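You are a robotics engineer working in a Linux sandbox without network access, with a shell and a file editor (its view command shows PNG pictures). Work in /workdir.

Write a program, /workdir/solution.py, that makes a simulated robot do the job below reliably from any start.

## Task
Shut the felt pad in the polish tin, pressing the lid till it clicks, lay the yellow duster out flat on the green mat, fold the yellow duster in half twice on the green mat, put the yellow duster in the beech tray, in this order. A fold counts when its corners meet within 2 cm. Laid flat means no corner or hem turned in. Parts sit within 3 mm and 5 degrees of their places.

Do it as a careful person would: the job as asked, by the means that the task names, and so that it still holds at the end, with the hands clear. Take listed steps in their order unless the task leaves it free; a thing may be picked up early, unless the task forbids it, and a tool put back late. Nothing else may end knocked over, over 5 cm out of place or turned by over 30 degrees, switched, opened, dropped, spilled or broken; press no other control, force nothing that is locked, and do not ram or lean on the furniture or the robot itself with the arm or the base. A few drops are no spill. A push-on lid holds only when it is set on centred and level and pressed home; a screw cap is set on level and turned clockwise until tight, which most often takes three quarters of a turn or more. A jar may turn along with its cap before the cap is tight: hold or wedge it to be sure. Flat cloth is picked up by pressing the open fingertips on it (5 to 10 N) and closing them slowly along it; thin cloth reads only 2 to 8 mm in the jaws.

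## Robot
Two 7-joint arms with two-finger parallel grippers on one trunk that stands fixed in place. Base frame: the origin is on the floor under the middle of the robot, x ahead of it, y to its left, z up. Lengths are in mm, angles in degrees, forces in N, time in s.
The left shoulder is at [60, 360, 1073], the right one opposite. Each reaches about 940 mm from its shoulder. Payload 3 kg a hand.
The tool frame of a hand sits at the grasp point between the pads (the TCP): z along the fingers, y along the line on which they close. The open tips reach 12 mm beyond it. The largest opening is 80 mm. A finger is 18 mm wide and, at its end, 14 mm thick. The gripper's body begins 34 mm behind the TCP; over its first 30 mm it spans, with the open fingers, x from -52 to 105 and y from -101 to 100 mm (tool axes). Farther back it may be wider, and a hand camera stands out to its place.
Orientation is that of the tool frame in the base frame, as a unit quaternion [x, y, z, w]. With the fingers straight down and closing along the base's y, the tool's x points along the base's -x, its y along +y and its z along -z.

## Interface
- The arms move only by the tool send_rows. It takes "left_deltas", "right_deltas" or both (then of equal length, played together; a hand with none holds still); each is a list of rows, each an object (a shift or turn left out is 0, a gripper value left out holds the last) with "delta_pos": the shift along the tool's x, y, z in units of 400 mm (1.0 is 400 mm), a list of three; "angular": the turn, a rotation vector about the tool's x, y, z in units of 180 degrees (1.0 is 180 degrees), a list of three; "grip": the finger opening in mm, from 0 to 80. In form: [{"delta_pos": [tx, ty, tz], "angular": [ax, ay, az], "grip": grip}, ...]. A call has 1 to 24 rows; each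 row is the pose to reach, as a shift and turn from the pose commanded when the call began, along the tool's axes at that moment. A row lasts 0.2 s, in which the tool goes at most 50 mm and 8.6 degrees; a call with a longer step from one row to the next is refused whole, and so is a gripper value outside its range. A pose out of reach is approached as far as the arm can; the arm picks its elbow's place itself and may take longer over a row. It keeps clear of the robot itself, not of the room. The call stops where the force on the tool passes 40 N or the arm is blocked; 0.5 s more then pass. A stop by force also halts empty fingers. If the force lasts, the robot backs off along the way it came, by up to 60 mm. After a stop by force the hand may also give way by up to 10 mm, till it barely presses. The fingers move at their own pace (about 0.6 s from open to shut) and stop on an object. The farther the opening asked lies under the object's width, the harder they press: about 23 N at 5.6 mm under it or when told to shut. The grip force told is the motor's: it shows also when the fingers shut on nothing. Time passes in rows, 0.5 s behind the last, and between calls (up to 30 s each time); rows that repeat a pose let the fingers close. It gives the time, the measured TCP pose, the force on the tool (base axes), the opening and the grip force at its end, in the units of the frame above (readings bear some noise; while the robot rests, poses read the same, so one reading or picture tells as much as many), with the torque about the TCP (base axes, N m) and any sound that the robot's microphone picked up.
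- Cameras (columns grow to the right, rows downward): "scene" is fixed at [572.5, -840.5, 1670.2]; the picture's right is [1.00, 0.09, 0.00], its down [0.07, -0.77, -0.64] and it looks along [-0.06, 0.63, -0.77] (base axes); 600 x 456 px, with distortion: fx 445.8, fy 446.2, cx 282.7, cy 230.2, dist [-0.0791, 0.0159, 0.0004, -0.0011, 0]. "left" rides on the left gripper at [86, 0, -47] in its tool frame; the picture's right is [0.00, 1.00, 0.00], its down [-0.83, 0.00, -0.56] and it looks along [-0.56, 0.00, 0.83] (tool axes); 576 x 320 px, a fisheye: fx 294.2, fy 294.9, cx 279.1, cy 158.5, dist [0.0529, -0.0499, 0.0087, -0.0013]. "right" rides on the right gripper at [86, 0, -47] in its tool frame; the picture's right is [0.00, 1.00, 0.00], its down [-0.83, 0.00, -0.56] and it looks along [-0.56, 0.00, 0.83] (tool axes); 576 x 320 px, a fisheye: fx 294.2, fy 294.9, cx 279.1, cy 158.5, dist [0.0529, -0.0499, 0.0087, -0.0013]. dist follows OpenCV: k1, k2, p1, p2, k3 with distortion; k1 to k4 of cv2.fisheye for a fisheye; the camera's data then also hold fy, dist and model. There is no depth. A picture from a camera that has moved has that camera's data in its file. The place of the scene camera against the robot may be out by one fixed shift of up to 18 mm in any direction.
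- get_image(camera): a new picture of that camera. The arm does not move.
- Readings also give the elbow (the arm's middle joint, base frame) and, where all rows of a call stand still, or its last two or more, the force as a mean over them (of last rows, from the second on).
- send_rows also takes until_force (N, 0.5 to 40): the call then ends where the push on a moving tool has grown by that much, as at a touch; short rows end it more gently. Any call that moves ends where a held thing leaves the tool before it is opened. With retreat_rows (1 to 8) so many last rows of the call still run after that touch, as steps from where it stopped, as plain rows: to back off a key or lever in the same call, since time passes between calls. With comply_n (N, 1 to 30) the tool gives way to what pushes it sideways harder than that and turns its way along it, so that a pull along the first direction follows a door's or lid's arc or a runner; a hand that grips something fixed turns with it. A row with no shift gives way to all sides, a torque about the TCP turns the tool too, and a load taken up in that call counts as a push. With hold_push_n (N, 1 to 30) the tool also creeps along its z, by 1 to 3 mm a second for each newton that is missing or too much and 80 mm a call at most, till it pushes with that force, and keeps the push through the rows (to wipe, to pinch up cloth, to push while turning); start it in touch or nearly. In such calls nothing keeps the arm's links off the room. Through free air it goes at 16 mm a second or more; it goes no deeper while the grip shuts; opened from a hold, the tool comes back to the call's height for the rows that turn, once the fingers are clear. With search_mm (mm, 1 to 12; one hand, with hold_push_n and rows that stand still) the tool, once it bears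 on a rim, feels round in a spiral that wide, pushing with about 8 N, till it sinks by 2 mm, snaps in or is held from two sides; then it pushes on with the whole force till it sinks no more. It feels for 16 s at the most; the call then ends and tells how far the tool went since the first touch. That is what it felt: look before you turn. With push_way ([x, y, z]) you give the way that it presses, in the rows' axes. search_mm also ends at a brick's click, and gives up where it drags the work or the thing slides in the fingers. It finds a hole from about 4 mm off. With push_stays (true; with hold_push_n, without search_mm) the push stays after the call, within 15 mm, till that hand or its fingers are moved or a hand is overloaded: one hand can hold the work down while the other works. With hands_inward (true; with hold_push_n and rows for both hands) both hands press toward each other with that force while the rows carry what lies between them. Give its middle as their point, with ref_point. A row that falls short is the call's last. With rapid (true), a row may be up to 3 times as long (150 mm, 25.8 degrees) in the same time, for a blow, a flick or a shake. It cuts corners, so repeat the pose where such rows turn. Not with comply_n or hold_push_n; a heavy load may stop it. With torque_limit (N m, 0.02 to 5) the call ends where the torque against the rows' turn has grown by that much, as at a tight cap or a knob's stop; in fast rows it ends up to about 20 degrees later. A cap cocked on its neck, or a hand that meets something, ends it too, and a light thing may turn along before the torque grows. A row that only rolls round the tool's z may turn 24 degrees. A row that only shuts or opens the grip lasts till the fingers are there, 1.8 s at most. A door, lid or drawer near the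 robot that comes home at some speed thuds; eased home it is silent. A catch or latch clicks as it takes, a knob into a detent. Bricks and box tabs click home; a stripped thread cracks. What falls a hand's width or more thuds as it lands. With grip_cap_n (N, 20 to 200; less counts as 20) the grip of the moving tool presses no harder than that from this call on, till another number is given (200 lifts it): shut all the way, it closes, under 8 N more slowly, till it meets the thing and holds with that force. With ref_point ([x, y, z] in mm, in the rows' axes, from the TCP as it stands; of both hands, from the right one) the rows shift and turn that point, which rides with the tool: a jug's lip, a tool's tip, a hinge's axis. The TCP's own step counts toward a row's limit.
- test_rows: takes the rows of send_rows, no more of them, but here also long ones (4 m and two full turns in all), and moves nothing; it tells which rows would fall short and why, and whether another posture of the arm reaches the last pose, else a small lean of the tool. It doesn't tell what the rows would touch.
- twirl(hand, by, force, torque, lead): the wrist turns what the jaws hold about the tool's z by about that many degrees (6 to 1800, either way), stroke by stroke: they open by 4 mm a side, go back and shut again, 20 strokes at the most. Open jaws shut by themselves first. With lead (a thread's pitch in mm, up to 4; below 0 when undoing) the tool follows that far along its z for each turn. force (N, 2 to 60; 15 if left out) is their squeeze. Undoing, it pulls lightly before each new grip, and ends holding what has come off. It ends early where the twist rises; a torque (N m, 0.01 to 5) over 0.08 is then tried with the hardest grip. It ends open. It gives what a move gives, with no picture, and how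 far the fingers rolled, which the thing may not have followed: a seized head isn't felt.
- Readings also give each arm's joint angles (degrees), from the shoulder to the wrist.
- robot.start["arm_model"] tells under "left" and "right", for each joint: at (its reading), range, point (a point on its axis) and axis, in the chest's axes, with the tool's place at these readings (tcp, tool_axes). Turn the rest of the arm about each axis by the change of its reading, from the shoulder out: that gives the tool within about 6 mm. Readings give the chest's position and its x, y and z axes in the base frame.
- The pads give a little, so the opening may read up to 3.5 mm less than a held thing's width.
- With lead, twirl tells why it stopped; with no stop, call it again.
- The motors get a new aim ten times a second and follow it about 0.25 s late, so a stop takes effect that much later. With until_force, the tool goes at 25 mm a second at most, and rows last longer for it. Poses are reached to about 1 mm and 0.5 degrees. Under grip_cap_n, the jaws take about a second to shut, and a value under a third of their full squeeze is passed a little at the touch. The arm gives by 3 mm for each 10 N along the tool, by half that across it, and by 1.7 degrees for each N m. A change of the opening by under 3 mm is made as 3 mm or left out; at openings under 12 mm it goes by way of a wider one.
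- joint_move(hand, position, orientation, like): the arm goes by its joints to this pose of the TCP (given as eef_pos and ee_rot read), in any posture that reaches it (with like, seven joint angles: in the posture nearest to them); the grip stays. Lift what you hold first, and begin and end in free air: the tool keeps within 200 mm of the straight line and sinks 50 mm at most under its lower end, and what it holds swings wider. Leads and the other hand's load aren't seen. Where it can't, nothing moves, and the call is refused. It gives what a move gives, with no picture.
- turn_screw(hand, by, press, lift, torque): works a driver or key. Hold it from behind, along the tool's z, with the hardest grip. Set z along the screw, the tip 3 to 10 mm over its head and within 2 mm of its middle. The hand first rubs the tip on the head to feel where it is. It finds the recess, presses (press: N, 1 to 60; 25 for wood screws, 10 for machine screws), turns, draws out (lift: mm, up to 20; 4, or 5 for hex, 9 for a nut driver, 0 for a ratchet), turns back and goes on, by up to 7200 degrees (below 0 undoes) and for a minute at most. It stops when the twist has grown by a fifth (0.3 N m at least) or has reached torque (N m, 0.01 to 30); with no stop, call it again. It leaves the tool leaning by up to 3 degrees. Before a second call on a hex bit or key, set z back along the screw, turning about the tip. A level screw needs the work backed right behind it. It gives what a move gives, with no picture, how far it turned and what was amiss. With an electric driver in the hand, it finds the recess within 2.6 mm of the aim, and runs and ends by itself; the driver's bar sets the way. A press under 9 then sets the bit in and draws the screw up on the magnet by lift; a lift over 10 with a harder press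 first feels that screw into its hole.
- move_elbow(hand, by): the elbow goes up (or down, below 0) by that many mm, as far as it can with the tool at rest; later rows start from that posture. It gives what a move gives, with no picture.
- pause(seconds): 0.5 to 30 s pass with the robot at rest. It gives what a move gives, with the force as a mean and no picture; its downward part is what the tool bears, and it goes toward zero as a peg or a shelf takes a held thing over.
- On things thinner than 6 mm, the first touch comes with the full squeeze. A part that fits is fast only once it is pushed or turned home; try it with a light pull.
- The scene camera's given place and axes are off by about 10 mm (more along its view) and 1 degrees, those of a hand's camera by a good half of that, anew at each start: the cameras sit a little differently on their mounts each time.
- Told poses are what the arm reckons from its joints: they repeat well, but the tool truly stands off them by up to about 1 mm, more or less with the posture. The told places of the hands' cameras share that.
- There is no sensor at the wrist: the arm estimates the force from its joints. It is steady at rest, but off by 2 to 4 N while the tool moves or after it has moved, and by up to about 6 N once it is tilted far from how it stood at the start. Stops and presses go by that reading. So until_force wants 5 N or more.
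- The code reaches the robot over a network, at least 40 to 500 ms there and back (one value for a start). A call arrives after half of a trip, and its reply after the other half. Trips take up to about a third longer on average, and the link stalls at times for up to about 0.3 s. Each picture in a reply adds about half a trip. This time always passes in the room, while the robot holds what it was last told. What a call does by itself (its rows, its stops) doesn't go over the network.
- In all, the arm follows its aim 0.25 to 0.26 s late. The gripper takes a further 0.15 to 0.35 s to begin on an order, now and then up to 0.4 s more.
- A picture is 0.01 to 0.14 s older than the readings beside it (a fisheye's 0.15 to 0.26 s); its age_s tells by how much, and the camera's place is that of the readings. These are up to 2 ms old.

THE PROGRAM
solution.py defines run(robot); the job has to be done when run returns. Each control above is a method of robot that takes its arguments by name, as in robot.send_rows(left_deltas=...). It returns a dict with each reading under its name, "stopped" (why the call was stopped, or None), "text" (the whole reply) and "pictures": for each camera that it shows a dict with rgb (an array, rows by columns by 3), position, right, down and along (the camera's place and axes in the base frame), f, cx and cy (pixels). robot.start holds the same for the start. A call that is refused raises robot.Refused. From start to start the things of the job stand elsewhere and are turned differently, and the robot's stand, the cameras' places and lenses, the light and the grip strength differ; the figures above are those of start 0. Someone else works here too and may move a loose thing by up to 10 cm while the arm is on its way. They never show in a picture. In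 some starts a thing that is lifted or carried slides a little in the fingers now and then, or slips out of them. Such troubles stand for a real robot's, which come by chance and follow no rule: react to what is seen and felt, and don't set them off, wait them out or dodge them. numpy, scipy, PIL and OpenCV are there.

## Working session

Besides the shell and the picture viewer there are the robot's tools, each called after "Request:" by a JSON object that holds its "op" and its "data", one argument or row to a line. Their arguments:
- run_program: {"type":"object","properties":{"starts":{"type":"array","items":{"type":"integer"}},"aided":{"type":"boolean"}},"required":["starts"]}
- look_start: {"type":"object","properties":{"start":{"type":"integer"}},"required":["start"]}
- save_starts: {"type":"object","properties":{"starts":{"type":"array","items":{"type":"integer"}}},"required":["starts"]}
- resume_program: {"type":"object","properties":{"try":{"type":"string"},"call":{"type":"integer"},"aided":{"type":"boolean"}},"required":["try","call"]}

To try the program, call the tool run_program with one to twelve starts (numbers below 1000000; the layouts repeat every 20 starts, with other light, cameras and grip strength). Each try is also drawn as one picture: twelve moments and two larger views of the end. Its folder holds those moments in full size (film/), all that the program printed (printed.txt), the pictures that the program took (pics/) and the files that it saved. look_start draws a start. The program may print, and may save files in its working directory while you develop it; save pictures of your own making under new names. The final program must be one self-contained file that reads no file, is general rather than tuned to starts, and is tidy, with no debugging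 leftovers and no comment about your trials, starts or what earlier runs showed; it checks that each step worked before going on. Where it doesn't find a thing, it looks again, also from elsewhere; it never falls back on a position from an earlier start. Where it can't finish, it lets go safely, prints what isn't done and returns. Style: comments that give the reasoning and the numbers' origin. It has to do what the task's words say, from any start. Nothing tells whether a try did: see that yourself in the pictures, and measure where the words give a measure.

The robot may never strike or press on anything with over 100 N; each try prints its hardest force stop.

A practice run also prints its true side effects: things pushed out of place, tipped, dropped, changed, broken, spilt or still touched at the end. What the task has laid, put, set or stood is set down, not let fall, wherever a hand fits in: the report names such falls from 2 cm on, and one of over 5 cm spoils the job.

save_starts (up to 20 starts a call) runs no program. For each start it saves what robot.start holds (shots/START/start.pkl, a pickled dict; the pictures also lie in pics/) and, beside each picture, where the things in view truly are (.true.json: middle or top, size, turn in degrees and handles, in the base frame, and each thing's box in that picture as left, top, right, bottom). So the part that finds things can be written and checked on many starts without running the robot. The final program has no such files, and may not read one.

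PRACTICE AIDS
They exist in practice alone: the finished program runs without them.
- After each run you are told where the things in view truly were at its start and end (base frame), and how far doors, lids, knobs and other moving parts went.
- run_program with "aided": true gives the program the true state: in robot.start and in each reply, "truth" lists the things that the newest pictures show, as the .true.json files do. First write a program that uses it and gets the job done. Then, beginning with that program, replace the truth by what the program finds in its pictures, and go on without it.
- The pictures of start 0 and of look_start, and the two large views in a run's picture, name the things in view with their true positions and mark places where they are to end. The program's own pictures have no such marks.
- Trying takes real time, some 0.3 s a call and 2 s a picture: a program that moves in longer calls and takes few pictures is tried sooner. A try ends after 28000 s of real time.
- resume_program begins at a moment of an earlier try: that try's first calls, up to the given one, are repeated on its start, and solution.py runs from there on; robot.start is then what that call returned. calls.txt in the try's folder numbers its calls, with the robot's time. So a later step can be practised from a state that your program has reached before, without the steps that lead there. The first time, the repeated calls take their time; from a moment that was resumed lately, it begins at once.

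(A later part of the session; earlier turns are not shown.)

```bash
cd /workdir; ls; ls dev; cat dev/base.py dev/cam.py dev/lib1.py
```

```text
__pycache__
dev
pics
runs
shots
solution.py
start0
viz
base.py
cam.py
drawlay.py
e1.py
e10.py
e11.py
e12.py
e13.py
e2.py
e3.py
e4.py
e5.py
e6.py
e7.py
e8.py
e9.py
layouts.py
lib1.py
lib2.py
lib3.py
lib4.py
mk.sh
mont.py
mp.py
v.py
zs.py
import numpy as np, cv2, pickle, time
from scipy.spatial.transform import Rotation as Rot, Slerp

T0 = time.time()
import builtins
LOG = open('log.txt', 'w')
say = builtins.print
def print(*a): builtins.print(*a, file=LOG, flush=True)
def tool(yaw=0.0, pitch=0.0, roll=0.0):
    """yaw about base z; pitch>0 swings the fingers toward the camera side (camera looks more down)."""
    return (Rot.from_euler('z', yaw, degrees=True) * Rot.from_quat([0, 1, 0, 0])
            * Rot.from_euler('y', pitch, degrees=True) * Rot.from_euler('x', roll, degrees=True))

class Bot:
    def __init__(s, robot):
        s.r = robot; s.last = robot.start; s.n = 0
        s.cmd = {h: s.pose(h) for h in ('left', 'right')}
    def pose(s, h):
        return np.array(s.last[h + '_eef_pos'], float), Rot.from_quat(s.last[h + '_ee_rot'])
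    def sync(s, h): s.cmd[h] = s.pose(h)
    def send(s, paths, **kw):
        args = {}
        for h, path in paths.items():
            p0, R0 = s.cmd[h]; rows = []
            for p, R, g in path:
                row = {'delta_pos': (R0.inv().apply(p - p0) / 400).tolist(), 'angular': ((R0.inv() * R).as_rotvec() / np.pi).tolist()}
                if g is not None: row['grip'] = float(g)
                rows.append(row)
            args[h + '_deltas'] = rows
        s.last = s.r.send_rows(**args, **kw)
        for h, path in paths.items():
            if s.last['stopped'] or 'hold_push_n' in kw or 'comply_n' in kw: s.sync(h)
            else: s.cmd[h] = (np.array(path[-1][0], float), path[-1][1])
        return s.last
    def go(s, step=40, turn=8, verbose=False, opts=None, **goals):
        """goals: hand=[(pos, rot, grip), ...] waypoints, same count for both hands."""
        goals = {h: (g if isinstance(g, list) else [g]) for h, g in goals.items()}
        paths = {h: [] for h in goals}; cur = dict(s.cmd)
        for k in range(len(next(iter(goals.values())))):
            n = 1; W = {}
            for h, g in goals.items():
                p, R, gr = (tuple(g[k]) + (None, None))[:3]
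                p = cur[h][0] if p is None else np.array(p, float); R = cur[h][1] if R is None else R
                W[h] = p, R, gr
                n = max(n, int(np.ceil(np.linalg.norm(p - cur[h][0]) / step)), int(np.ceil(np.degrees((cur[h][1].inv() * R).magnitude()) / turn)))
            for h, (p, R, gr) in W.items():
                p0, R0 = cur[h]; rv = (R0.inv() * R).as_rotvec()
                paths[h] += [(p0 + (p - p0) * i / n, R0 * Rot.from_rotvec(rv * i / n), gr) for i in range(1, n + 1)]
                cur[h] = p, R
        N = len(next(iter(paths.values())))
        for i in range(0, N, 24):
            r = s.send({h: p[i:i + 24] for h, p in paths.items()}, **(opts or {}))
            if verbose: print(r['text'])
            if r['stopped']:
                
                if 'as was asked' not in r['stopped']: print('STOPPED', r['stopped'])
                break
        for h in goals:
            e = np.linalg.norm(s.pose(h)[0] - s.cmd[h][0])
            if e > 2: print('  off', h, round(e, 1), s.pose(h)[0], s.cmd[h][0].round(1), [l for l in r['text'].split(chr(10)) if not l.startswith(('left_', 'right_', 'chest', 'time', 'left joints', 'right joints', 'truth'))])
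            if 2 < e and not r['stopped']:
                s.last = s.r.pause(seconds=0.5); e = np.linalg.norm(s.pose(h)[0] - s.cmd[h][0]); print('     then', round(e, 1))
                if e > 1.5: s.cmd[h] = (s.pose(h)[0], s.cmd[h][1])
        return r
    def pic(s, cam, name=None):
        r = s.r.get_image(camera=cam)
        p = r['pictures'][cam]
        if name: pickle.dump((p, r.get('truth')), open(name + '.pkl', 'wb'))
        s.truth = r.get('truth')
        return p
    def show(s, h, tag=''):
        l = s.last
        print(f"{tag} t={l['time']} {h} pos={l[h+'_eef_pos']} F={l[h+'_contact_force']} open={l[h+'_opening']} gf={l[h+'_grasp_force']} real={time.time()-T0:.0f}")
def thing(truth, name, key=None):
    ts = truth['things'] if isinstance(truth, dict) else truth
    for t in ts:
        if t['name'] == name and (key is None or key in t): return t

KEYS = {(407.2, 54.4): 3, (479.9, 248.9): 8, (489.6, 248.4): 5, (622.2, 267.8): 17, (535.7, 118.9): 27, (665.7, 112.1): 71, (610.1, 100.5): 9, (510.2, 176.7): 2, (541.6, 144.7): 11, (552.6, 112.9): 13, (408.6, 41.0): 6, (657.9, 112.9): 14, (483.3, 252.6): 19, (542.0, 141.5): 60, (552.1, 95.8): 30, (601.2, 195.8): 51, (547.3, 166.6): 7, (559.3, 118.4): 0, (519.0, 111.4): 31, (482.4, 49.7): 20, (574.7, 160.7): 10, (577.1, 166.3): 18, (600.4, 117.9): 15, (619.0, 205.5): 47, (521.3, 119.2): 12, (555.3, 149.4): 16, (587.8, 118.2): 50, (567.5, 30.0): 4, (479.2, 76.5): 40, (590.5, 111.4): 38, (510.1, 131.3): 1, (488.1, 208.5): 28}
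def start_no(robot): return KEYS.get(tuple(robot.start['left_eef_pos'][:2]))
Z = np.array([0, 0, 1.0])
def touch(b, h, xy, zs, R, W, above=22):
    up = -R.apply([0, 0, 1])
    p = np.array([xy[0], xy[1], zs]) + up * 12
    b.go(**{h: (p + Z * above, R, W)})
    b.go(step=5, opts=dict(until_force=5), **{h: (p - Z * 30, R, W)}); b.show(h, 'touch')
def shut(b, h, W, push=7, n=4):
    p, R = b.cmd[h]
    rows = [(p, R, W)] * 2 + [(p, R, w) for w in np.linspace(W, 14, n + 1)[1:]] + [(p, R, 0)] * 2
    r = b.send({h: rows}, hold_push_n=push); b.show(h, 'pinch')
def pinch(b, h, xy, zs, R, W=36, push=7, n=4):
    touch(b, h, xy, zs, R, W); shut(b, h, W, push, n)
def slide(b, h, d, push=5, step=16, R1=None):
    p, R = b.cmd[h]; n = int(np.ceil(np.linalg.norm(d) / step))
    rv = np.zeros(3) if R1 is None else (R.inv() * R1).as_rotvec()
    rows = [(p, R, None)] + [(p + np.array(d) * i / n, R * Rot.from_rotvec(rv * i / n), None) for i in range(1, n + 1)]
    b.send({h: rows}, hold_push_n=push); b.show(h, 'slide')
def dus(b):
    d = thing(b.truth, 'yellow duster')
    if d: print('   duster', np.int_(d['centre']).tolist(), np.int_(d['own_corners']).tolist(), 'open', d['lies_open'], 'top', d['top_z'])
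    return d
def over(b, h, c, yaw=0, z=1060):
    R = tool(yaw, 30)
    off = Rot.from_euler('z', yaw, degrees=True).apply([25, 0, 0])
    b.go(**{h: ([c[0] + off[0], c[1] + off[1], z], R, 80)})
    b.pic(h); return dus(b)

def unit(a):
    a = np.array([a[0], a[1], 0.0]); return a / np.linalg.norm(a)
def ang(a): return np.degrees(np.arctan2(a[1], a[0]))
def show2(b, hs, tag):
    for h in hs: b.show(h, tag)

def pinchN(b, spots, W, push=7, zs=743, inward=0):
    """spots: hand -> (xy, R)"""
    P = {h: np.array([q[0], q[1], zs]) - R.apply([0, 0, 12]) for h, (q, R) in spots.items()}
    b.go(**{h: [(P[h] + Z * 60, spots[h][1], W), (P[h] + Z * 10,)] for h in P})
    b.go(step=4, opts=dict(until_force=5), **{h: (P[h] - Z * 20,) for h in P}); show2(b, P, 'touch')
    b.send({h: [(b.cmd[h][0], spots[h][1], w) for w in [W, W, 0]] for h in P}, hold_push_n=push); show2(b, P, 'pinch')
    for h in P: b.cmd[h] = (b.cmd[h][0] - Z * 2, spots[h][1])
    b.send({h: [(b.cmd[h][0] + Z * 2, spots[h][1], 0)] * 2 for h in P}); show2(b, P, 'shut')
def bring(b, T, dx=-80):
    d = thing(T, 'yellow duster'); c = np.array(d['centre']); oc = np.array(d['own_corners'])
    mat = np.array(thing(T, 'green mat')['top']); bd = thing(T, 'polished walnut board')
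    q = np.array(d['corners']); q = q[np.argsort(q[:, 0])]; u = unit(q[2:].mean(0) - q[:2].mean(0)); v = np.array([u[1], -u[0], 0])
    R = tool(ang(u) - 90)
    tr = thing(T, 'beech tray', 'top')['top']
    goal = mat.copy(); goal[1] = (max(tr[1] + 125, mat[1] - 200) + min(bd['centre'][1] - 95, mat[1] + 200)) / 2
    b.go(right=([450, -520, 1050], tool(0)), left=([c[0], c[1], 900], R))
    touch(b, 'left', c, 775, R, 80)
    slide(b, 'left', [0, bd['centre'][1] - 85 - 25 - b.cmd['left'][0][1], 0], step=30)
    p = b.cmd['left'][0]
    b.go(step=5, opts=dict(until_force=5), left=(p - Z * 30, R)); b.show('left', 'touch')
    dd = goal + [dx, 0, 0] - b.cmd['left'][0]; dd[2] = 0
    p, R0 = b.cmd['left']
    turn = -90 - ang(oc[3] - oc[0])
    rows = [(p + dd * i / 7, R0, None) for i in range(8)] + [(p + dd, Rot.from_euler('z', turn * i / 9, degrees=True) * R0, None) for i in range(1, 10)]
    b.send({'left': rows}, hold_push_n=5)
    b.go(left=(b.cmd['left'][0] + Z * 40,))
    return goal
def frame(oc):
    e = unit(oc[3] - oc[0]); n = np.array([-e[1], e[0], 0]); return e, n
def seq(*ws): return {h: [w[h] for w in ws] for h in ws[0]}
def brief(tag, d):
    say(tag, np.int_(d['own_corners']).tolist(), d['lies_open'], d['top_z'])
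import numpy as np, cv2
def axes(p): return np.array([p['right'], p['down'], p['along']], float)
def K(p): return np.array([[p['f'], 0, p['cx']], [0, p['fy'], p['cy']], [0, 0, 1.0]])
def project(p, P):
    q = (np.asarray(P, float).reshape(-1, 3) - p['position']) @ axes(p).T
    r = np.hypot(q[:, 0], q[:, 1]) + 1e-9; t = np.arctan2(r, q[:, 2]); k = p['dist']
    d = t * (1 + k[0] * t**2 + k[1] * t**4 + k[2] * t**6 + k[3] * t**8) / r
    return np.c_[p['f'] * d * q[:, 0] + p['cx'], p['fy'] * d * q[:, 1] + p['cy']]
def topview(p, c, half, z, res=1.0):
    n = int(2 * half / res); g = (np.arange(n) + .5) * res - half
    X, Y = np.meshgrid(c[0] + g, c[1] + g)
    uv = project(p, np.c_[X.ravel(), Y.ravel(), np.full(X.size, z)]).astype(np.float32).reshape(n, n, 2)
    return cv2.remap(p['rgb'], uv[..., 0], uv[..., 1], cv2.INTER_LINEAR)

def st(b, tag, out=False):
    d = thing(b.last['truth'], 'yellow duster')
    if d:
        oc = np.array(d['own_corners']); D = lambda i, j: int(np.linalg.norm(oc[i] - oc[j]))
        (say if out else print)('  >', tag, b.last['time'], np.int_(oc).tolist(), d['lies_open'], d['top_z'], 'd01,32,03,12', D(0, 1), D(3, 2), D(0, 3), D(1, 2))
def look(b, goal):
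    b.go(right=([450, goal[1] - 380, 1000], tool(45)), left=([goal[0], goal[1] + 100, 1000], tool(-90)))
    return over(b, 'left', goal, -90)
def ready(b, sp, z=900):
    b.go(left=([sp['left'][0][0], sp['left'][0][1], z + 50], sp['left'][1]))
    b.go(**{h: ([q[0], q[1], z], R) for h, (q, R) in sp.items()})
```

```bash
cd /workdir; cat dev/lib2.py dev/lib3.py
```

```text
SG = (('left', 1), ('right', -1)); H = ('left', 'right')
def V(x, y, z=0.0): return np.array([x, y, z], float)
def flat(p): return V(p[0], p[1])
def dirn(a): return V(np.cos(np.radians(a)), np.sin(np.radians(a)))
def perp(e): return V(-e[1], e[0])
def rect(c, a, lx, ly): return np.array([flat(c) + sx * lx / 2 * dirn(a) + sy * ly / 2 * dirn(a + 90) for sx, sy in [(-1, -1), (1, -1), (1, 1), (-1, 1)]])
def outside(P, q): return -cv2.pointPolygonTest(np.float32(P[:, :2]), (float(q[0]), float(q[1])), True)
W0 = {}
def upd(b):
    for t in b.last.get('truth') or []: W0[t['name'] + ('top' if 'top' in t else '')] = t
NP = [0]
def snap(b, cam, tag):
    NP[0] += 1; b.pic(cam, f'p{NP[0]:02d}_{tag}')
    for t in b.truth or []: W0[t['name'] + ('top' if 'top' in t else '')] = t
def tray(): t = W0['beech traytop']; return flat(t['top']), (t['yaw'] + 45) % 90 - 45
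def board(): t = W0['polished walnut board']; return flat(t['centre']), (t['yaw'] + 180) % 180 - 90
def pos(n): return flat(W0[n]['centre'])
def view(b, h, c, yaw, z, tag):
    off = Rot.from_euler('z', yaw, degrees=True).apply([25, 0, 0])
    b.go(**{h: ([c[0] + off[0], c[1] + off[1], z], tool(yaw, 30), 80)}); snap(b, h, tag)
def best_yaw(c, r, others):
    T = rect(*tray(), 236, 236)
    def room(a):
        pts = [c + s * (r + 18) * dirn(a + 90) for s in (1, -1)]
        return min(40, *[outside(T, p) for p in pts], *[np.linalg.norm(p - o) - 30 for p in pts for o in others]) - abs(a) * .02
    return max(range(-90, 91, 10), key=room)
def tin_step(b):
    h = 'right'; names = ['felt pad', 'red tin lid', 'polish tin']
    def hover(n, top, yaw, tag, g=80):
        for k in range(2):
            c = pos(n); b.go(right=(c + Z * (top + 60), tool(yaw), g)); snap(b, h, tag)
            if np.linalg.norm(pos(n) - c) < 3: break
            say('moved', n, c, pos(n))
        return pos(n)
    b.go(right=(pos('polish tin') + Z * 900, tool(0)))
    hover('polish tin', 781, -60, 'tinA'); b.go(right=(None, tool(30))); hover('polish tin', 781, 120, 'tinB'); b.go(right=(None, tool(30)))
    y = best_yaw(pos('felt pad'), 20, [pos(n) for n in names[1:]])
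    b.go(right=(pos('felt pad') + Z * 850, tool(y)))
    c = hover('felt pad', 757, y, 'pad')
    b.go(right=(c + Z * 790, None, 60)); b.go(step=10, right=(c + Z * 762.5,))
    b.go(opts=dict(grip_cap_n=20), right=(None, None, 0)); b.show(h, 'padgrip')
    b.go(right=(c + Z * 841, None, 0)); snap(b, h, 'padheld')
    t = pos('polish tin'); b.go(right=(t + Z * 841, None, 0)); snap(b, h, 'padover'); t = pos('polish tin')
    b.go(step=10, right=(t + Z * 812, None, 0)); b.go(step=4, right=(t + Z * 795, None, 0)); b.show(h, 'padin'); upd(b); print(W0['felt pad'])
    b.go(right=(None, None, 50)); print(b.last['text'][-200:]); b.go(right=(t + Z * 841, None, 80)); snap(b, h, 'padin'); print(W0['felt pad'])
    y = best_yaw(pos('red tin lid'), 30, [pos('polish tin')])
    b.go(right=(pos('red tin lid') + Z * 850, tool(y)))
    c = hover('red tin lid', 756, y, 'lid')
    b.go(right=(c + Z * 790,)); b.go(step=10, right=(c + Z * 756,))
    b.go(opts=dict(grip_cap_n=40), right=(None, None, 0)); b.show(h, 'lidgrip')
    b.go(right=(c + Z * 841, None, 0)); snap(b, h, 'lidheld')
    t = pos('polish tin'); b.go(right=(t + Z * 841, None, 0)); snap(b, h, 'lidover'); t = pos('polish tin') + V(*LIDERR)
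    b.go(step=10, right=(t + Z * 803, None, 0))
    b.go(step=3, opts=dict(until_force=6), right=(t + Z * 775, None, 0)); b.show(h, 'lidtouch'); print(b.last['text'][:600]); upd(b); print(W0['red tin lid'], W0['polish tin'])
    p, R = b.cmd[h]
    b.send({h: [(p, R, 0)] * 10}, hold_push_n=28, **(dict(search_mm=4) if SEARCH else {})); b.show(h, 'lidpress'); print(b.last['text'][:900]); print({k: v for k, v in b.last.items() if 'sound' in k or 'hear' in k}); upd(b)
    say('lid', LIDERR, SEARCH, W0['red tin lid']['centre'], W0['red tin lid']['tilt'], W0['polish tin']['centre'], 'click' in b.last['text'])
    b.go(right=(None, None, 80)); b.go(right=(t + Z * 845,)); snap(b, h, 'shut')
    b.go(opts=dict(grip_cap_n=200), right=(t + Z * 900,))
def move_tray(b, goals):
    c, a = tray(); g = lambda c, a, z: c + dirn(a + 90) * 114.5 + Z * z
    b.go(right=[(flat(b.cmd['right'][0]) + Z * 900,), (g(c, a, 840), tool(a), 40)]); snap(b, 'right', 'wall'); c, a = tray()
    b.go(step=15, right=(g(c, a, 763), tool(a), 40)); b.go(right=(None, None, 0)); b.show('right', 'wall')
    b.go(step=20, turn=4, right=[(g(c, a, 763), tool(a), 0) for c, a in goals]); b.show('right', 'tray')
    b.go(right=(None, None, 30)); b.go(right=(b.cmd['right'][0] + Z * 130,)); upd(b); print(tray(), goals)
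def plan_tray(edge):
    c, a = tray(); tin = pos('polish tin'); best = None
    for a1 in (a, a / 2, 0):
        for dx in range(-30, 201, 10):
            c1 = c + V(dx, 0); c1[1] += edge - rect(c1, a1, 236, 236)[:, 1].max()
            for way in ([(c1, a1)], [(c + V(dx, 0), a1), (c1, a1)]):
                ps = [(c, a)] + way; gap = min(outside(rect(p + (q - p) * k, u + (v - u) * k, 236, 236), tin) - 30 for (p, u), (q, v) in zip(ps, ps[1:]) for k in np.linspace(0, 1, 12)[1:])
                cost = np.linalg.norm(c1 - c) + abs(dx) + abs(a1 - a) + 30 * len(way) + 20 * max(0, 20 - gap)
                if gap > 8 and (best is None or cost < best[0]): best = cost, way
    return best[1] if best else None
def press(b, h, q, zs, R, W=80):
    b.go(**{h: [(flat(q) + Z * (zs + 70), R, W), (flat(q) + Z * (zs + 27),)]})
    b.go(step=5, opts=dict(until_force=5), **{h: (flat(q) + Z * 745,)}); b.show(h, 'press')
def glide(b, h, q, R1, step=25, push=5):
    p, R = b.cmd[h]; d = flat(q) - flat(p); rv = (R.inv() * R1).as_rotvec()
    n = int(np.ceil(max(np.linalg.norm(d) / step, np.degrees(np.linalg.norm(rv)) / 8, 1)))
    b.send({h: [(p + d * i / n, R * Rot.from_rotvec(rv * i / n), None) for i in range(n + 1)]}, hold_push_n=push); b.show(h, 'glide')
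def rise(b, hs, dz=50): b.go(**{h: (b.cmd[h][0] + Z * dz,) for h in hs})
def duster(): return np.array(W0['yellow duster']['own_corners']) * [1, 1, 0]
def look2(b, goal, tag):
    b.go(right=([goal[0] - 60, goal[1] - 330, 1000], tool(60)), left=([goal[0], goal[1] + 100, 1000], tool(-90)))
    view(b, 'left', goal, -90, 1060, tag); b.last['truth'] = b.truth
def land(b, sp, Ws, zs=743):
    P = {h: flat(q) + Z * zs - R.apply([0, 0, 12]) for h, (q, R) in sp.items()}
    b.go(**{h: [(P[h] + Z * 60, sp[h][1], Ws[h]), (P[h] + Z * 10,)] for h in P})
    b.go(step=4, opts=dict(until_force=5), **{h: (P[h] - Z * 20,) for h in P}); show2(b, P, 'touch')
def gather(b, sp, Ws, push=7, to=None, cap=None):
    to = to or {h: 0 for h in sp}
    b.send({h: [(b.cmd[h][0], sp[h][1], w) for w in [Ws[h], Ws[h], to[h]]] for h in sp}, hold_push_n=push, **({'grip_cap_n': cap} if cap else {})); show2(b, sp, 'pinch')
    for h in sp: b.cmd[h] = (b.cmd[h][0] - Z * 2, sp[h][1])
    b.send({h: [(b.cmd[h][0] + Z * 2, sp[h][1], to[h])] * 2 for h in sp}); show2(b, sp, 'shut')
def spread(b, sp, W, drag=None):
    b.go(step=3, opts=dict(until_force=5), **{h: (flat(b.cmd[h][0]) + Z * 745,) for h in sp}); show2(b, sp, 'touch')
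    b.send({h: [(b.cmd[h][0], sp[h][1], g) for g in (0, 0, 0, W, W)] for h in sp}, hold_push_n=6); show2(b, sp, 'spread')
def stretch(b, goal, pair):
    oc = duster(); pl, pr = oc[pair[0]], oc[pair[1]]; u = unit(pl - pr); lack = 424 - np.linalg.norm(pl - pr)
    sp = {'left': (pl - 32 * u, tool(-90)), 'right': (pr + 32 * u, tool(90))}
    ready(b, sp, 850); b.go(**{h: (None, None, 0) for h in H}); land(b, sp, {h: 0 for h in H}, 746)
    d = max(lack, 0) / 2 + 5; N = int(np.ceil(d / 4))
    b.send({h: [(b.cmd[h][0] + sg * u * d * max(i, 0) / N, sp[h][1], 0) for i in range(-2, N + 1)] for h, sg in SG}, hold_push_n=5); show2(b, H, 'stretched')
    rise(b, H, 60); upd(b); st(b, 'stretch'); print('   diag', lack, np.linalg.norm(duster()[0] - duster()[2]), np.linalg.norm(duster()[1] - duster()[3]))
def fetch(b):
    mat = flat(W0['green mattop']['top'])
    low = rect(*board(), 360, 170)[:, 1].min() - mat[1]; high = rect(*tray(), 236, 236)[:, 1].max() - mat[1]
    L = np.clip(low - 175, -25, 55); home = None
    b.go(right=([450, -450, 1000], tool(0)))
    if high + 180 < L: L = max(high + 180, min(L, 19))
    else: move_tray(b, plan_tray(mat[1] + L - 180))
    goal = mat + V(0, L); print('lane', L, low, high)
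    b.go(right=([goal[0] - 60, goal[1] - 330, 1000], tool(60)))
    q = np.array(W0['yellow duster']['corners']); c = pos('yellow duster'); q = q[np.argsort(q[:, 0])]; u = unit(q[2:].mean(0) - q[:2].mean(0))
    bc, ba = board(); B = rect(bc, ba, 360, 170)
    cands = [(abs(k) + 3 * abs(l - 12), c + k * u + l * perp(u)) for k in range(-110, 111, 5) for l in range(-15, 21, 5)]
    p = min([x for x in cands if max(outside(B, x[1] + s * 47 * u) for s in (1, -1)) < -10], key=lambda x: x[0])[1]; print('press offset', p - c)
    b.go(left=(p + Z * 900, tool(ang(u) - 90)))
    press(b, 'left', p, 770, tool(ang(u) - 90))
    nb = dirn(ba - 90); p1 = p + nb * (85 + 22 - (p - bc) @ nb)
    glide(b, 'left', p1, tool(ba - 90))
    b.go(step=5, opts=dict(until_force=5), left=(flat(b.cmd['left'][0]) + Z * 745,)); b.show('left', 'retouch')
    glide(b, 'left', goal + V((p - c) @ u, -30), tool(-90)); rise(b, ['left'], 60)
    view(b, 'left', goal, -90, 1060, 'strip0'); b.last['truth'] = b.truth; st(b, 'strip0')
    oc = duster(); e, n = frame(oc); p = oc[0] + 131 * e + 42 * n; a0 = ang(e) - 12
    press(b, 'left', p, 750, tool(a0 - 90))
    glide(b, 'left', goal, tool(a0 - 90 - 45 - ang(e) / 2)); glide(b, 'left', goal + V(-128, 0), tool(-192)); rise(b, ['left'], 60)
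    view(b, 'left', goal, -90, 1060, 'strip1'); b.last['truth'] = b.truth; st(b, 'strip1')
    return goal
def unpleat(b, goal, cap):
    oc = duster(); e, n = frame(oc); o = oc[0]; S = [[int((c - o) @ e), int((c - o) @ n)] for c in oc[1:]]
    P = lambda s, t, z=0: o + s * e + t * n + Z * z
    a = {'left': (S[0][0] + 27, S[0][1] - 32), 'right': (232, 24)}; z1 = {'left': (27, 275), 'right': (268, 270)}; hh = 115
    sp = {h: (P(*a[h]), tool(ang(n) - sg * 90)) for h, sg in SG}; Ws = {h: 38 for h in H}
    ready(b, sp); land(b, sp, Ws, 746); gather(b, sp, Ws, cap=cap); print('  tt', S, [(b.last[h + '_opening'], b.last[h + '_grasp_force']) for h in H])
    def w(k, z, g=0): return {h: (P(*(np.array(a[h]) * (1 - k) + np.array(z1[h]) * k), 755 + z), sp[h][1], g) for h in H}
    b.go(step=30, **seq(w(.12, hh * .65), w(.5, hh), w(.85, hh * .7), w(1.04, 30))); b.go(step=10, **w(1, 6)); show2(b, H, 'opened'); st(b, 'pulled')
    spread(b, sp, 46); rise(b, H)
    look2(b, goal, 'flat0'); st(b, 'flat0')
def fold1(b, goal, offs=(0, 0)):
    oc = duster()
    mL, mR = (oc[0] + oc[1]) / 2, (oc[3] + oc[2]) / 2; e = unit(mR - mL); n = perp(e)
    sp = {'left': (mL + 22 * e + offs[0] * n, tool(ang(n) - 90)), 'right': (mR - 22 * e + offs[1] * n, tool(ang(n) + 90))}; Ws = {h: 44 for h in H}
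    ready(b, sp); land(b, sp, Ws); gather(b, sp, Ws)
    if min(b.last[h + '_opening'] for h in H) < 1: say('missed'); return False
    half = np.linalg.norm(mR - mL) / 2 - 22
    def at(x, z, g=0): return {h: ([x, goal[1] + sg * half, z], tool(-sg * 90), g) for h, sg in SG}
    x0 = (mL[0] + mR[0]) / 2
    b.go(step=25, **seq(at(x0, 930), at(goal[0] + 175, 915))); st(b, 'hang1'); show2(b, H, 'hang1')
    xe = goal[0] - 75
    b.go(step=20, **seq(at(goal[0] + 80, 872), at(xe + 30, 775), at(xe, 760))); st(b, 'down1')
    b.go(step=10, **seq(at(xe - 5, 762, 30), at(xe - 10, 770, 30), at(xe - 15, 810, 30)))
    look2(b, goal, 'fold1'); st(b, 'fold1'); oc = duster()
    mL, mR = (oc[0] + oc[1]) / 2, (oc[3] + oc[2]) / 2; e = unit(mR - mL); n = perp(e)
    press(b, 'left', (mL + mR) / 2 - 72 * n, 746, tool(ang(n))); glide(b, 'left', goal, tool(-90)); rise(b, ['left'], 60)
    view(b, 'left', goal, -90, 1060, 'turned'); b.last['truth'] = b.truth; st(b, 'turned')
    return True
def rel(tag, u, v, pairs=False):
    """corner offsets: along u (length, away from fold 2) and v (toward the open edge)"""
    oc = np.array(W0['yellow duster']['own_corners']); D = max(np.linalg.norm(oc[i] - oc[j]) for i in range(4) for j in range(4))
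    f = lambda d: (int(round(d @ u)), int(round(d @ v)))
    if pairs: say('  ', tag, 'c1-c0', f(oc[1] - oc[0]), 'c2-c3', f((oc[2] - oc[3]) - 2 * ((oc[2] - oc[3]) @ u) * u))
    else: say('  ', tag, 'max', int(D), 'c1,c0,c3,c2', [f(oc[i] - oc.mean(0)) for i in (1, 0, 3, 2)], W0['yellow duster']['lies_open'], W0['yellow duster']['top_z'])
```

```bash
cd /workdir; cat dev/lib4.py dev/e13.py dev/mp.py; ls runs
```

```text
def sweep(b, E, W, gap, k=1, push=7, zs=745, cap=40, step=4.5):
    """E: hand -> (edge point, inward unit, R). The outer finger sweeps the edge to the inner one."""
    sp = {h: (q + d * (W / 2 - gap), R) for h, (q, d, R) in E.items()}
    land(b, sp, {h: W for h in E}, zs)
    ws = [W, W] + list(np.linspace(W, 13, int(np.ceil((W - 13) / step)) + 1)[1:])
    b.send({h: [(b.cmd[h][0] + E[h][1] * k * (W - w) / 2, E[h][2], w) for w in ws] + [(b.cmd[h][0] + E[h][1] * k * (W - 6) / 2, E[h][2], 0)] * 3 for h in E}, hold_push_n=push, grip_cap_n=cap); show2(b, E, 'swept')
    for h in E: b.cmd[h] = (b.cmd[h][0] - Z * 2, E[h][2])
    b.send({h: [(b.cmd[h][0] + Z * 2, E[h][2], 0)] * 2 for h in E}); show2(b, E, 'shut')
def grips(b, hs): return [(b.last[h + '_opening'], int(b.last[h + '_grasp_force'])) for h in hs]
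def outline(p, c):
    im = topview(p, c, 220, 742).astype(float); y = (im[..., 0] - im[..., 2]) / (im.sum(2) + 30)
    m = (y > 0.16).astype(np.uint8); cs, _ = cv2.findContours(m, cv2.RETR_EXTERNAL, cv2.CHAIN_APPROX_NONE)
    C = max(cs, key=cv2.contourArea)[:, 0] + .5 - 220 + c[:2]; return np.c_[C, np.zeros(len(C))]
def lastpic(): import glob; return pickle.load(open(sorted(glob.glob('p*.pkl'))[-1], 'rb'))[0]
def run(robot):
    b = Bot(robot); no = start_no(robot); upd(b)
    idx = [0, 20, 40, 60, 11, 31, 51, 71, 7, 27, 10, 30].index(no)
    offs, lift, WL, iL, WR, iR, lean = [(0, None, 80, 42, 80, 12, 12), (0, None, 80, 50, 80, 21, 15), (0, None, 80, 54, 80, 12, 13), (0, 10, 80, 50, 80, 21, 15)][idx % 4]
    WC, HC, SIDE = [(30, 795, 0), (30, 812, 0), (24, 795, 0)][idx // 4]
    say('variant', lift, iL, iR, lean, 'carry', WC, HC)
    goal = fetch(b); unpleat(b, goal, 40)
    if W0['yellow duster']['lies_open'] < 0.8: return
    stretch(b, goal, (1, 3)); stretch(b, goal, (0, 2))
    look2(b, goal, 'flat'); st(b, 'flat')
    if not fold1(b, goal, (offs, offs)): return
    oc = duster()
    mL, mR = (oc[0] + oc[1]) / 2, (oc[3] + oc[2]) / 2; e = unit(mR - mL); n = perp(e); m = (mL + mR) / 2   # n points to the open edge (-y)
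    rel('fold1', -e, n, True)
    try:
        C = outline(lastpic(), goal); s, t = (C - m) @ e, (C - m) @ n
        T = lambda k: t[abs(s - k) < 8].max(); bulge = T(0) - (T(-135) + T(135)) / 2
    except Exception as ex: bulge = 6; say(ex)
    hem = max((oc[0] + oc[3]) / 2 @ n, (oc[1] + oc[2]) / 2 @ n) - m @ n + bulge; print('hem', hem, bulge)
    lat = {'left': 146 - iL, 'right': iR - hem}; sgn = dict(SG); Ws = {'left': WL, 'right': WR}
    sp = {h: (m - lat[h] * n , tool(ang(n) + (0 if h == 'left' else 180), -lean)) for h in H}
    ready(b, sp)
    if lift is None: land(b, sp, Ws, 745); gather(b, sp, Ws, cap=40)
    else:
        b.go(right=(b.cmd['right'][0] + n * 40,))
        s1 = {'left': sp['left']}; land(b, s1, Ws, 745); gather(b, s1, Ws, cap=40); b.go(step=10, left=(b.cmd['left'][0] + Z * lift,)); st(b, 'tent')
        b.go(right=(sp['right'][0] + n * 15 + Z * 830, None, WR)); snap(b, 'right', 'tentR')
        s1 = {'right': sp['right']}; land(b, s1, Ws, 745); gather(b, s1, Ws, cap=40)
    say('   f2', grips(b, H))
    d = np.linalg.norm(flat(b.cmd['left'][0] - b.cmd['right'][0]))
    def at(x, z, g=0): return {h: ([x, goal[1] - 73 + lat['right'] + (d if h == 'left' else 0), z], tool(-sgn[h] * 90, -lean), g) for h in H}
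    b.go(step=15, **{h: (flat(b.cmd[h][0]) + Z * 810,) for h in H}); snap(b, 'right', 'liftR')
    xs = goal[0] + 95; xe = goal[0] - 65
    b.go(step=20, **seq(at(m[0], 915), at(xs + 70, 900))); st(b, 'hang2'); upd(b); say('   hang z c1,c0,c3,c2', [int(W0['yellow duster']['own_corners'][i][2]) for i in (1, 0, 3, 2)])
    b.go(step=15, **seq(at(xs - 20, 858), at(xe + 25, 778), at(xe, 765))); st(b, 'down2')
    b.go(step=10, **seq(at(xe - 5, 767, 40), at(xe - 15, 775, 40), at(xe - 25, 820, 40)))
    look2(b, goal, 'fold2'); st(b, 'fold2'); rel('fold2', V(1, 0), V(0, -1))
    b.go(left=([goal[0], goal[1] + 400, 1050],))
    tc, ta = tray(); u = dirn(ta - 90)
    C = outline(lastpic(), goal); a0 = (cv2.minAreaRect(np.float32(C[:, :2]))[2] + 45) % 90 - 45
    press(b, 'right', pos('yellow duster'), 760, tool(a0), 60); glide(b, 'right', tc - u * 255, tool(90 + ta)); rise(b, ['right'], 60)
    view(b, 'right', tc - u * 255, 90, 1060, 'packet'); rel('turned', -u, perp(u))
    C = outline(lastpic(), pos('yellow duster')); c = pos('yellow duster'); C = C[(C - tc) @ u < -125]
    q = np.array(W0['yellow duster']['corners']); front = max((flat(p) - c) @ u for p in q)
    side = (C - C.mean(0)) @ perp(u); s = (C - C.mean(0)) @ u; front -= s.max() - s[abs(side - SIDE) < 9].max()
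    R = tool(ta); sweep(b, {'right': (c + u * front + perp(u) * SIDE, -u, R)}, WC, 4, 1, zs=750, push=6); say('   carry', grips(b, ['right']))
    def at(s, z, g=0): return (tc + u * s + perp(u) * SIDE + Z * z, R, g)
    s0 = (flat(b.cmd['right'][0]) - tc) @ u; s1 = 75 - (WC - 4) + 12
    b.go(step=12, right=[at(s0 + 20, HC), at(-118, HC), at(-50, HC), at(s1 - 40, 780), at(s1, 768)])
    b.go(step=10, right=[at(s1, 768, 40), at(s1 + 3, 780, 40), at(s1 + 8, 830, 40)])
    view(b, 'right', tc, 90, 1060, 'final'); b.last['truth'] = b.truth; st(b, 'final'); rel('final', -u, perp(u))
import cv2,numpy as np,glob,sys,pickle
# usage: mp.py run starts tags cols scale [crop]
run,starts,tags=sys.argv[1],sys.argv[2].split(','),sys.argv[3].split(',')
cols=int(sys.argv[4]); sc=float(sys.argv[5]); crop=len(sys.argv)>6
ims=[]
for s in starts:
    for t in tags:
        fs=sorted(glob.glob(f'/workdir/runs/{run}_start{s}/p*_{t}.pkl'))
        if not fs: ims.append(None); continue
        for f in (fs if '*' in t else fs[-1:]):
            i=pickle.load(open(f,'rb'))[0]['rgb'][:,:,::-1]
            if i.shape[0]!=320: i=cv2.resize(i,(576,320))
            if crop: i=i[:,110:450]
            i=np.clip(i*1.2,0,255).astype(np.uint8); i=cv2.resize(i,None,fx=sc,fy=sc,interpolation=cv2.INTER_CUBIC if sc>1 else cv2.INTER_AREA)
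            cv2.putText(i,f'{s} '+f.split('/')[-1][:-4],(3,12),0,.42,(255,255,255),1); ims.append(i)
z=next(i for i in ims if i is not None)*0; ims=[z if i is None else i for i in ims]
while len(ims)%cols: ims.append(z)
cv2.imwrite('/workdir/viz/a.png',np.vstack([np.hstack(ims[i:i+cols]) for i in range(0,len(ims),cols)]))
002_start0
003_start6
004_start13
004_start16
004_start6
004_start9
005_start0
005_start10
005_start11
005_start16
005_start18
005_start5
005_start7
005_start8
007_start0
007_start10
007_start11
007_start20
007_start27
007_start30
007_start31
007_start40
007_start51
007_start60
007_start7
007_start71
008_start0
008_start10
008_start11
008_start20
008_start27
008_start31
008_start40
008_start47
008_start51
008_start60
008_start7
008_start71
009_start0
009_start10
009_start11
009_start18
009_start20
009_start27
009_start31
009_start40
009_start51
009_start60
009_start7
009_start71
010_start0
010_start13
010_start14
010_start15
010_start16
010_start17
010_start19
010_start2
010_start3
010_start4
010_start6
010_start9
011_start0
011_start10
011_start11
011_start20
011_start27
011_start30
011_start31
011_start40
011_start51
011_start60
011_start7
011_start71
012_start0
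012_start10
012_start11
012_start20
012_start27
012_start30
012_start31
012_start40
012_start51
012_start60
012_start7
012_start71
013_start0
013_start10
013_start11
013_start20
013_start27
013_start30
013_start31
013_start40
013_start51
013_start60
013_start7
013_start71
014_start7
015_start7
016_start7
017_start0
017_start10
017_start11
017_start20
017_start27
017_start30
017_start31
017_start40
017_start51
017_start60
017_start7
017_start71
```

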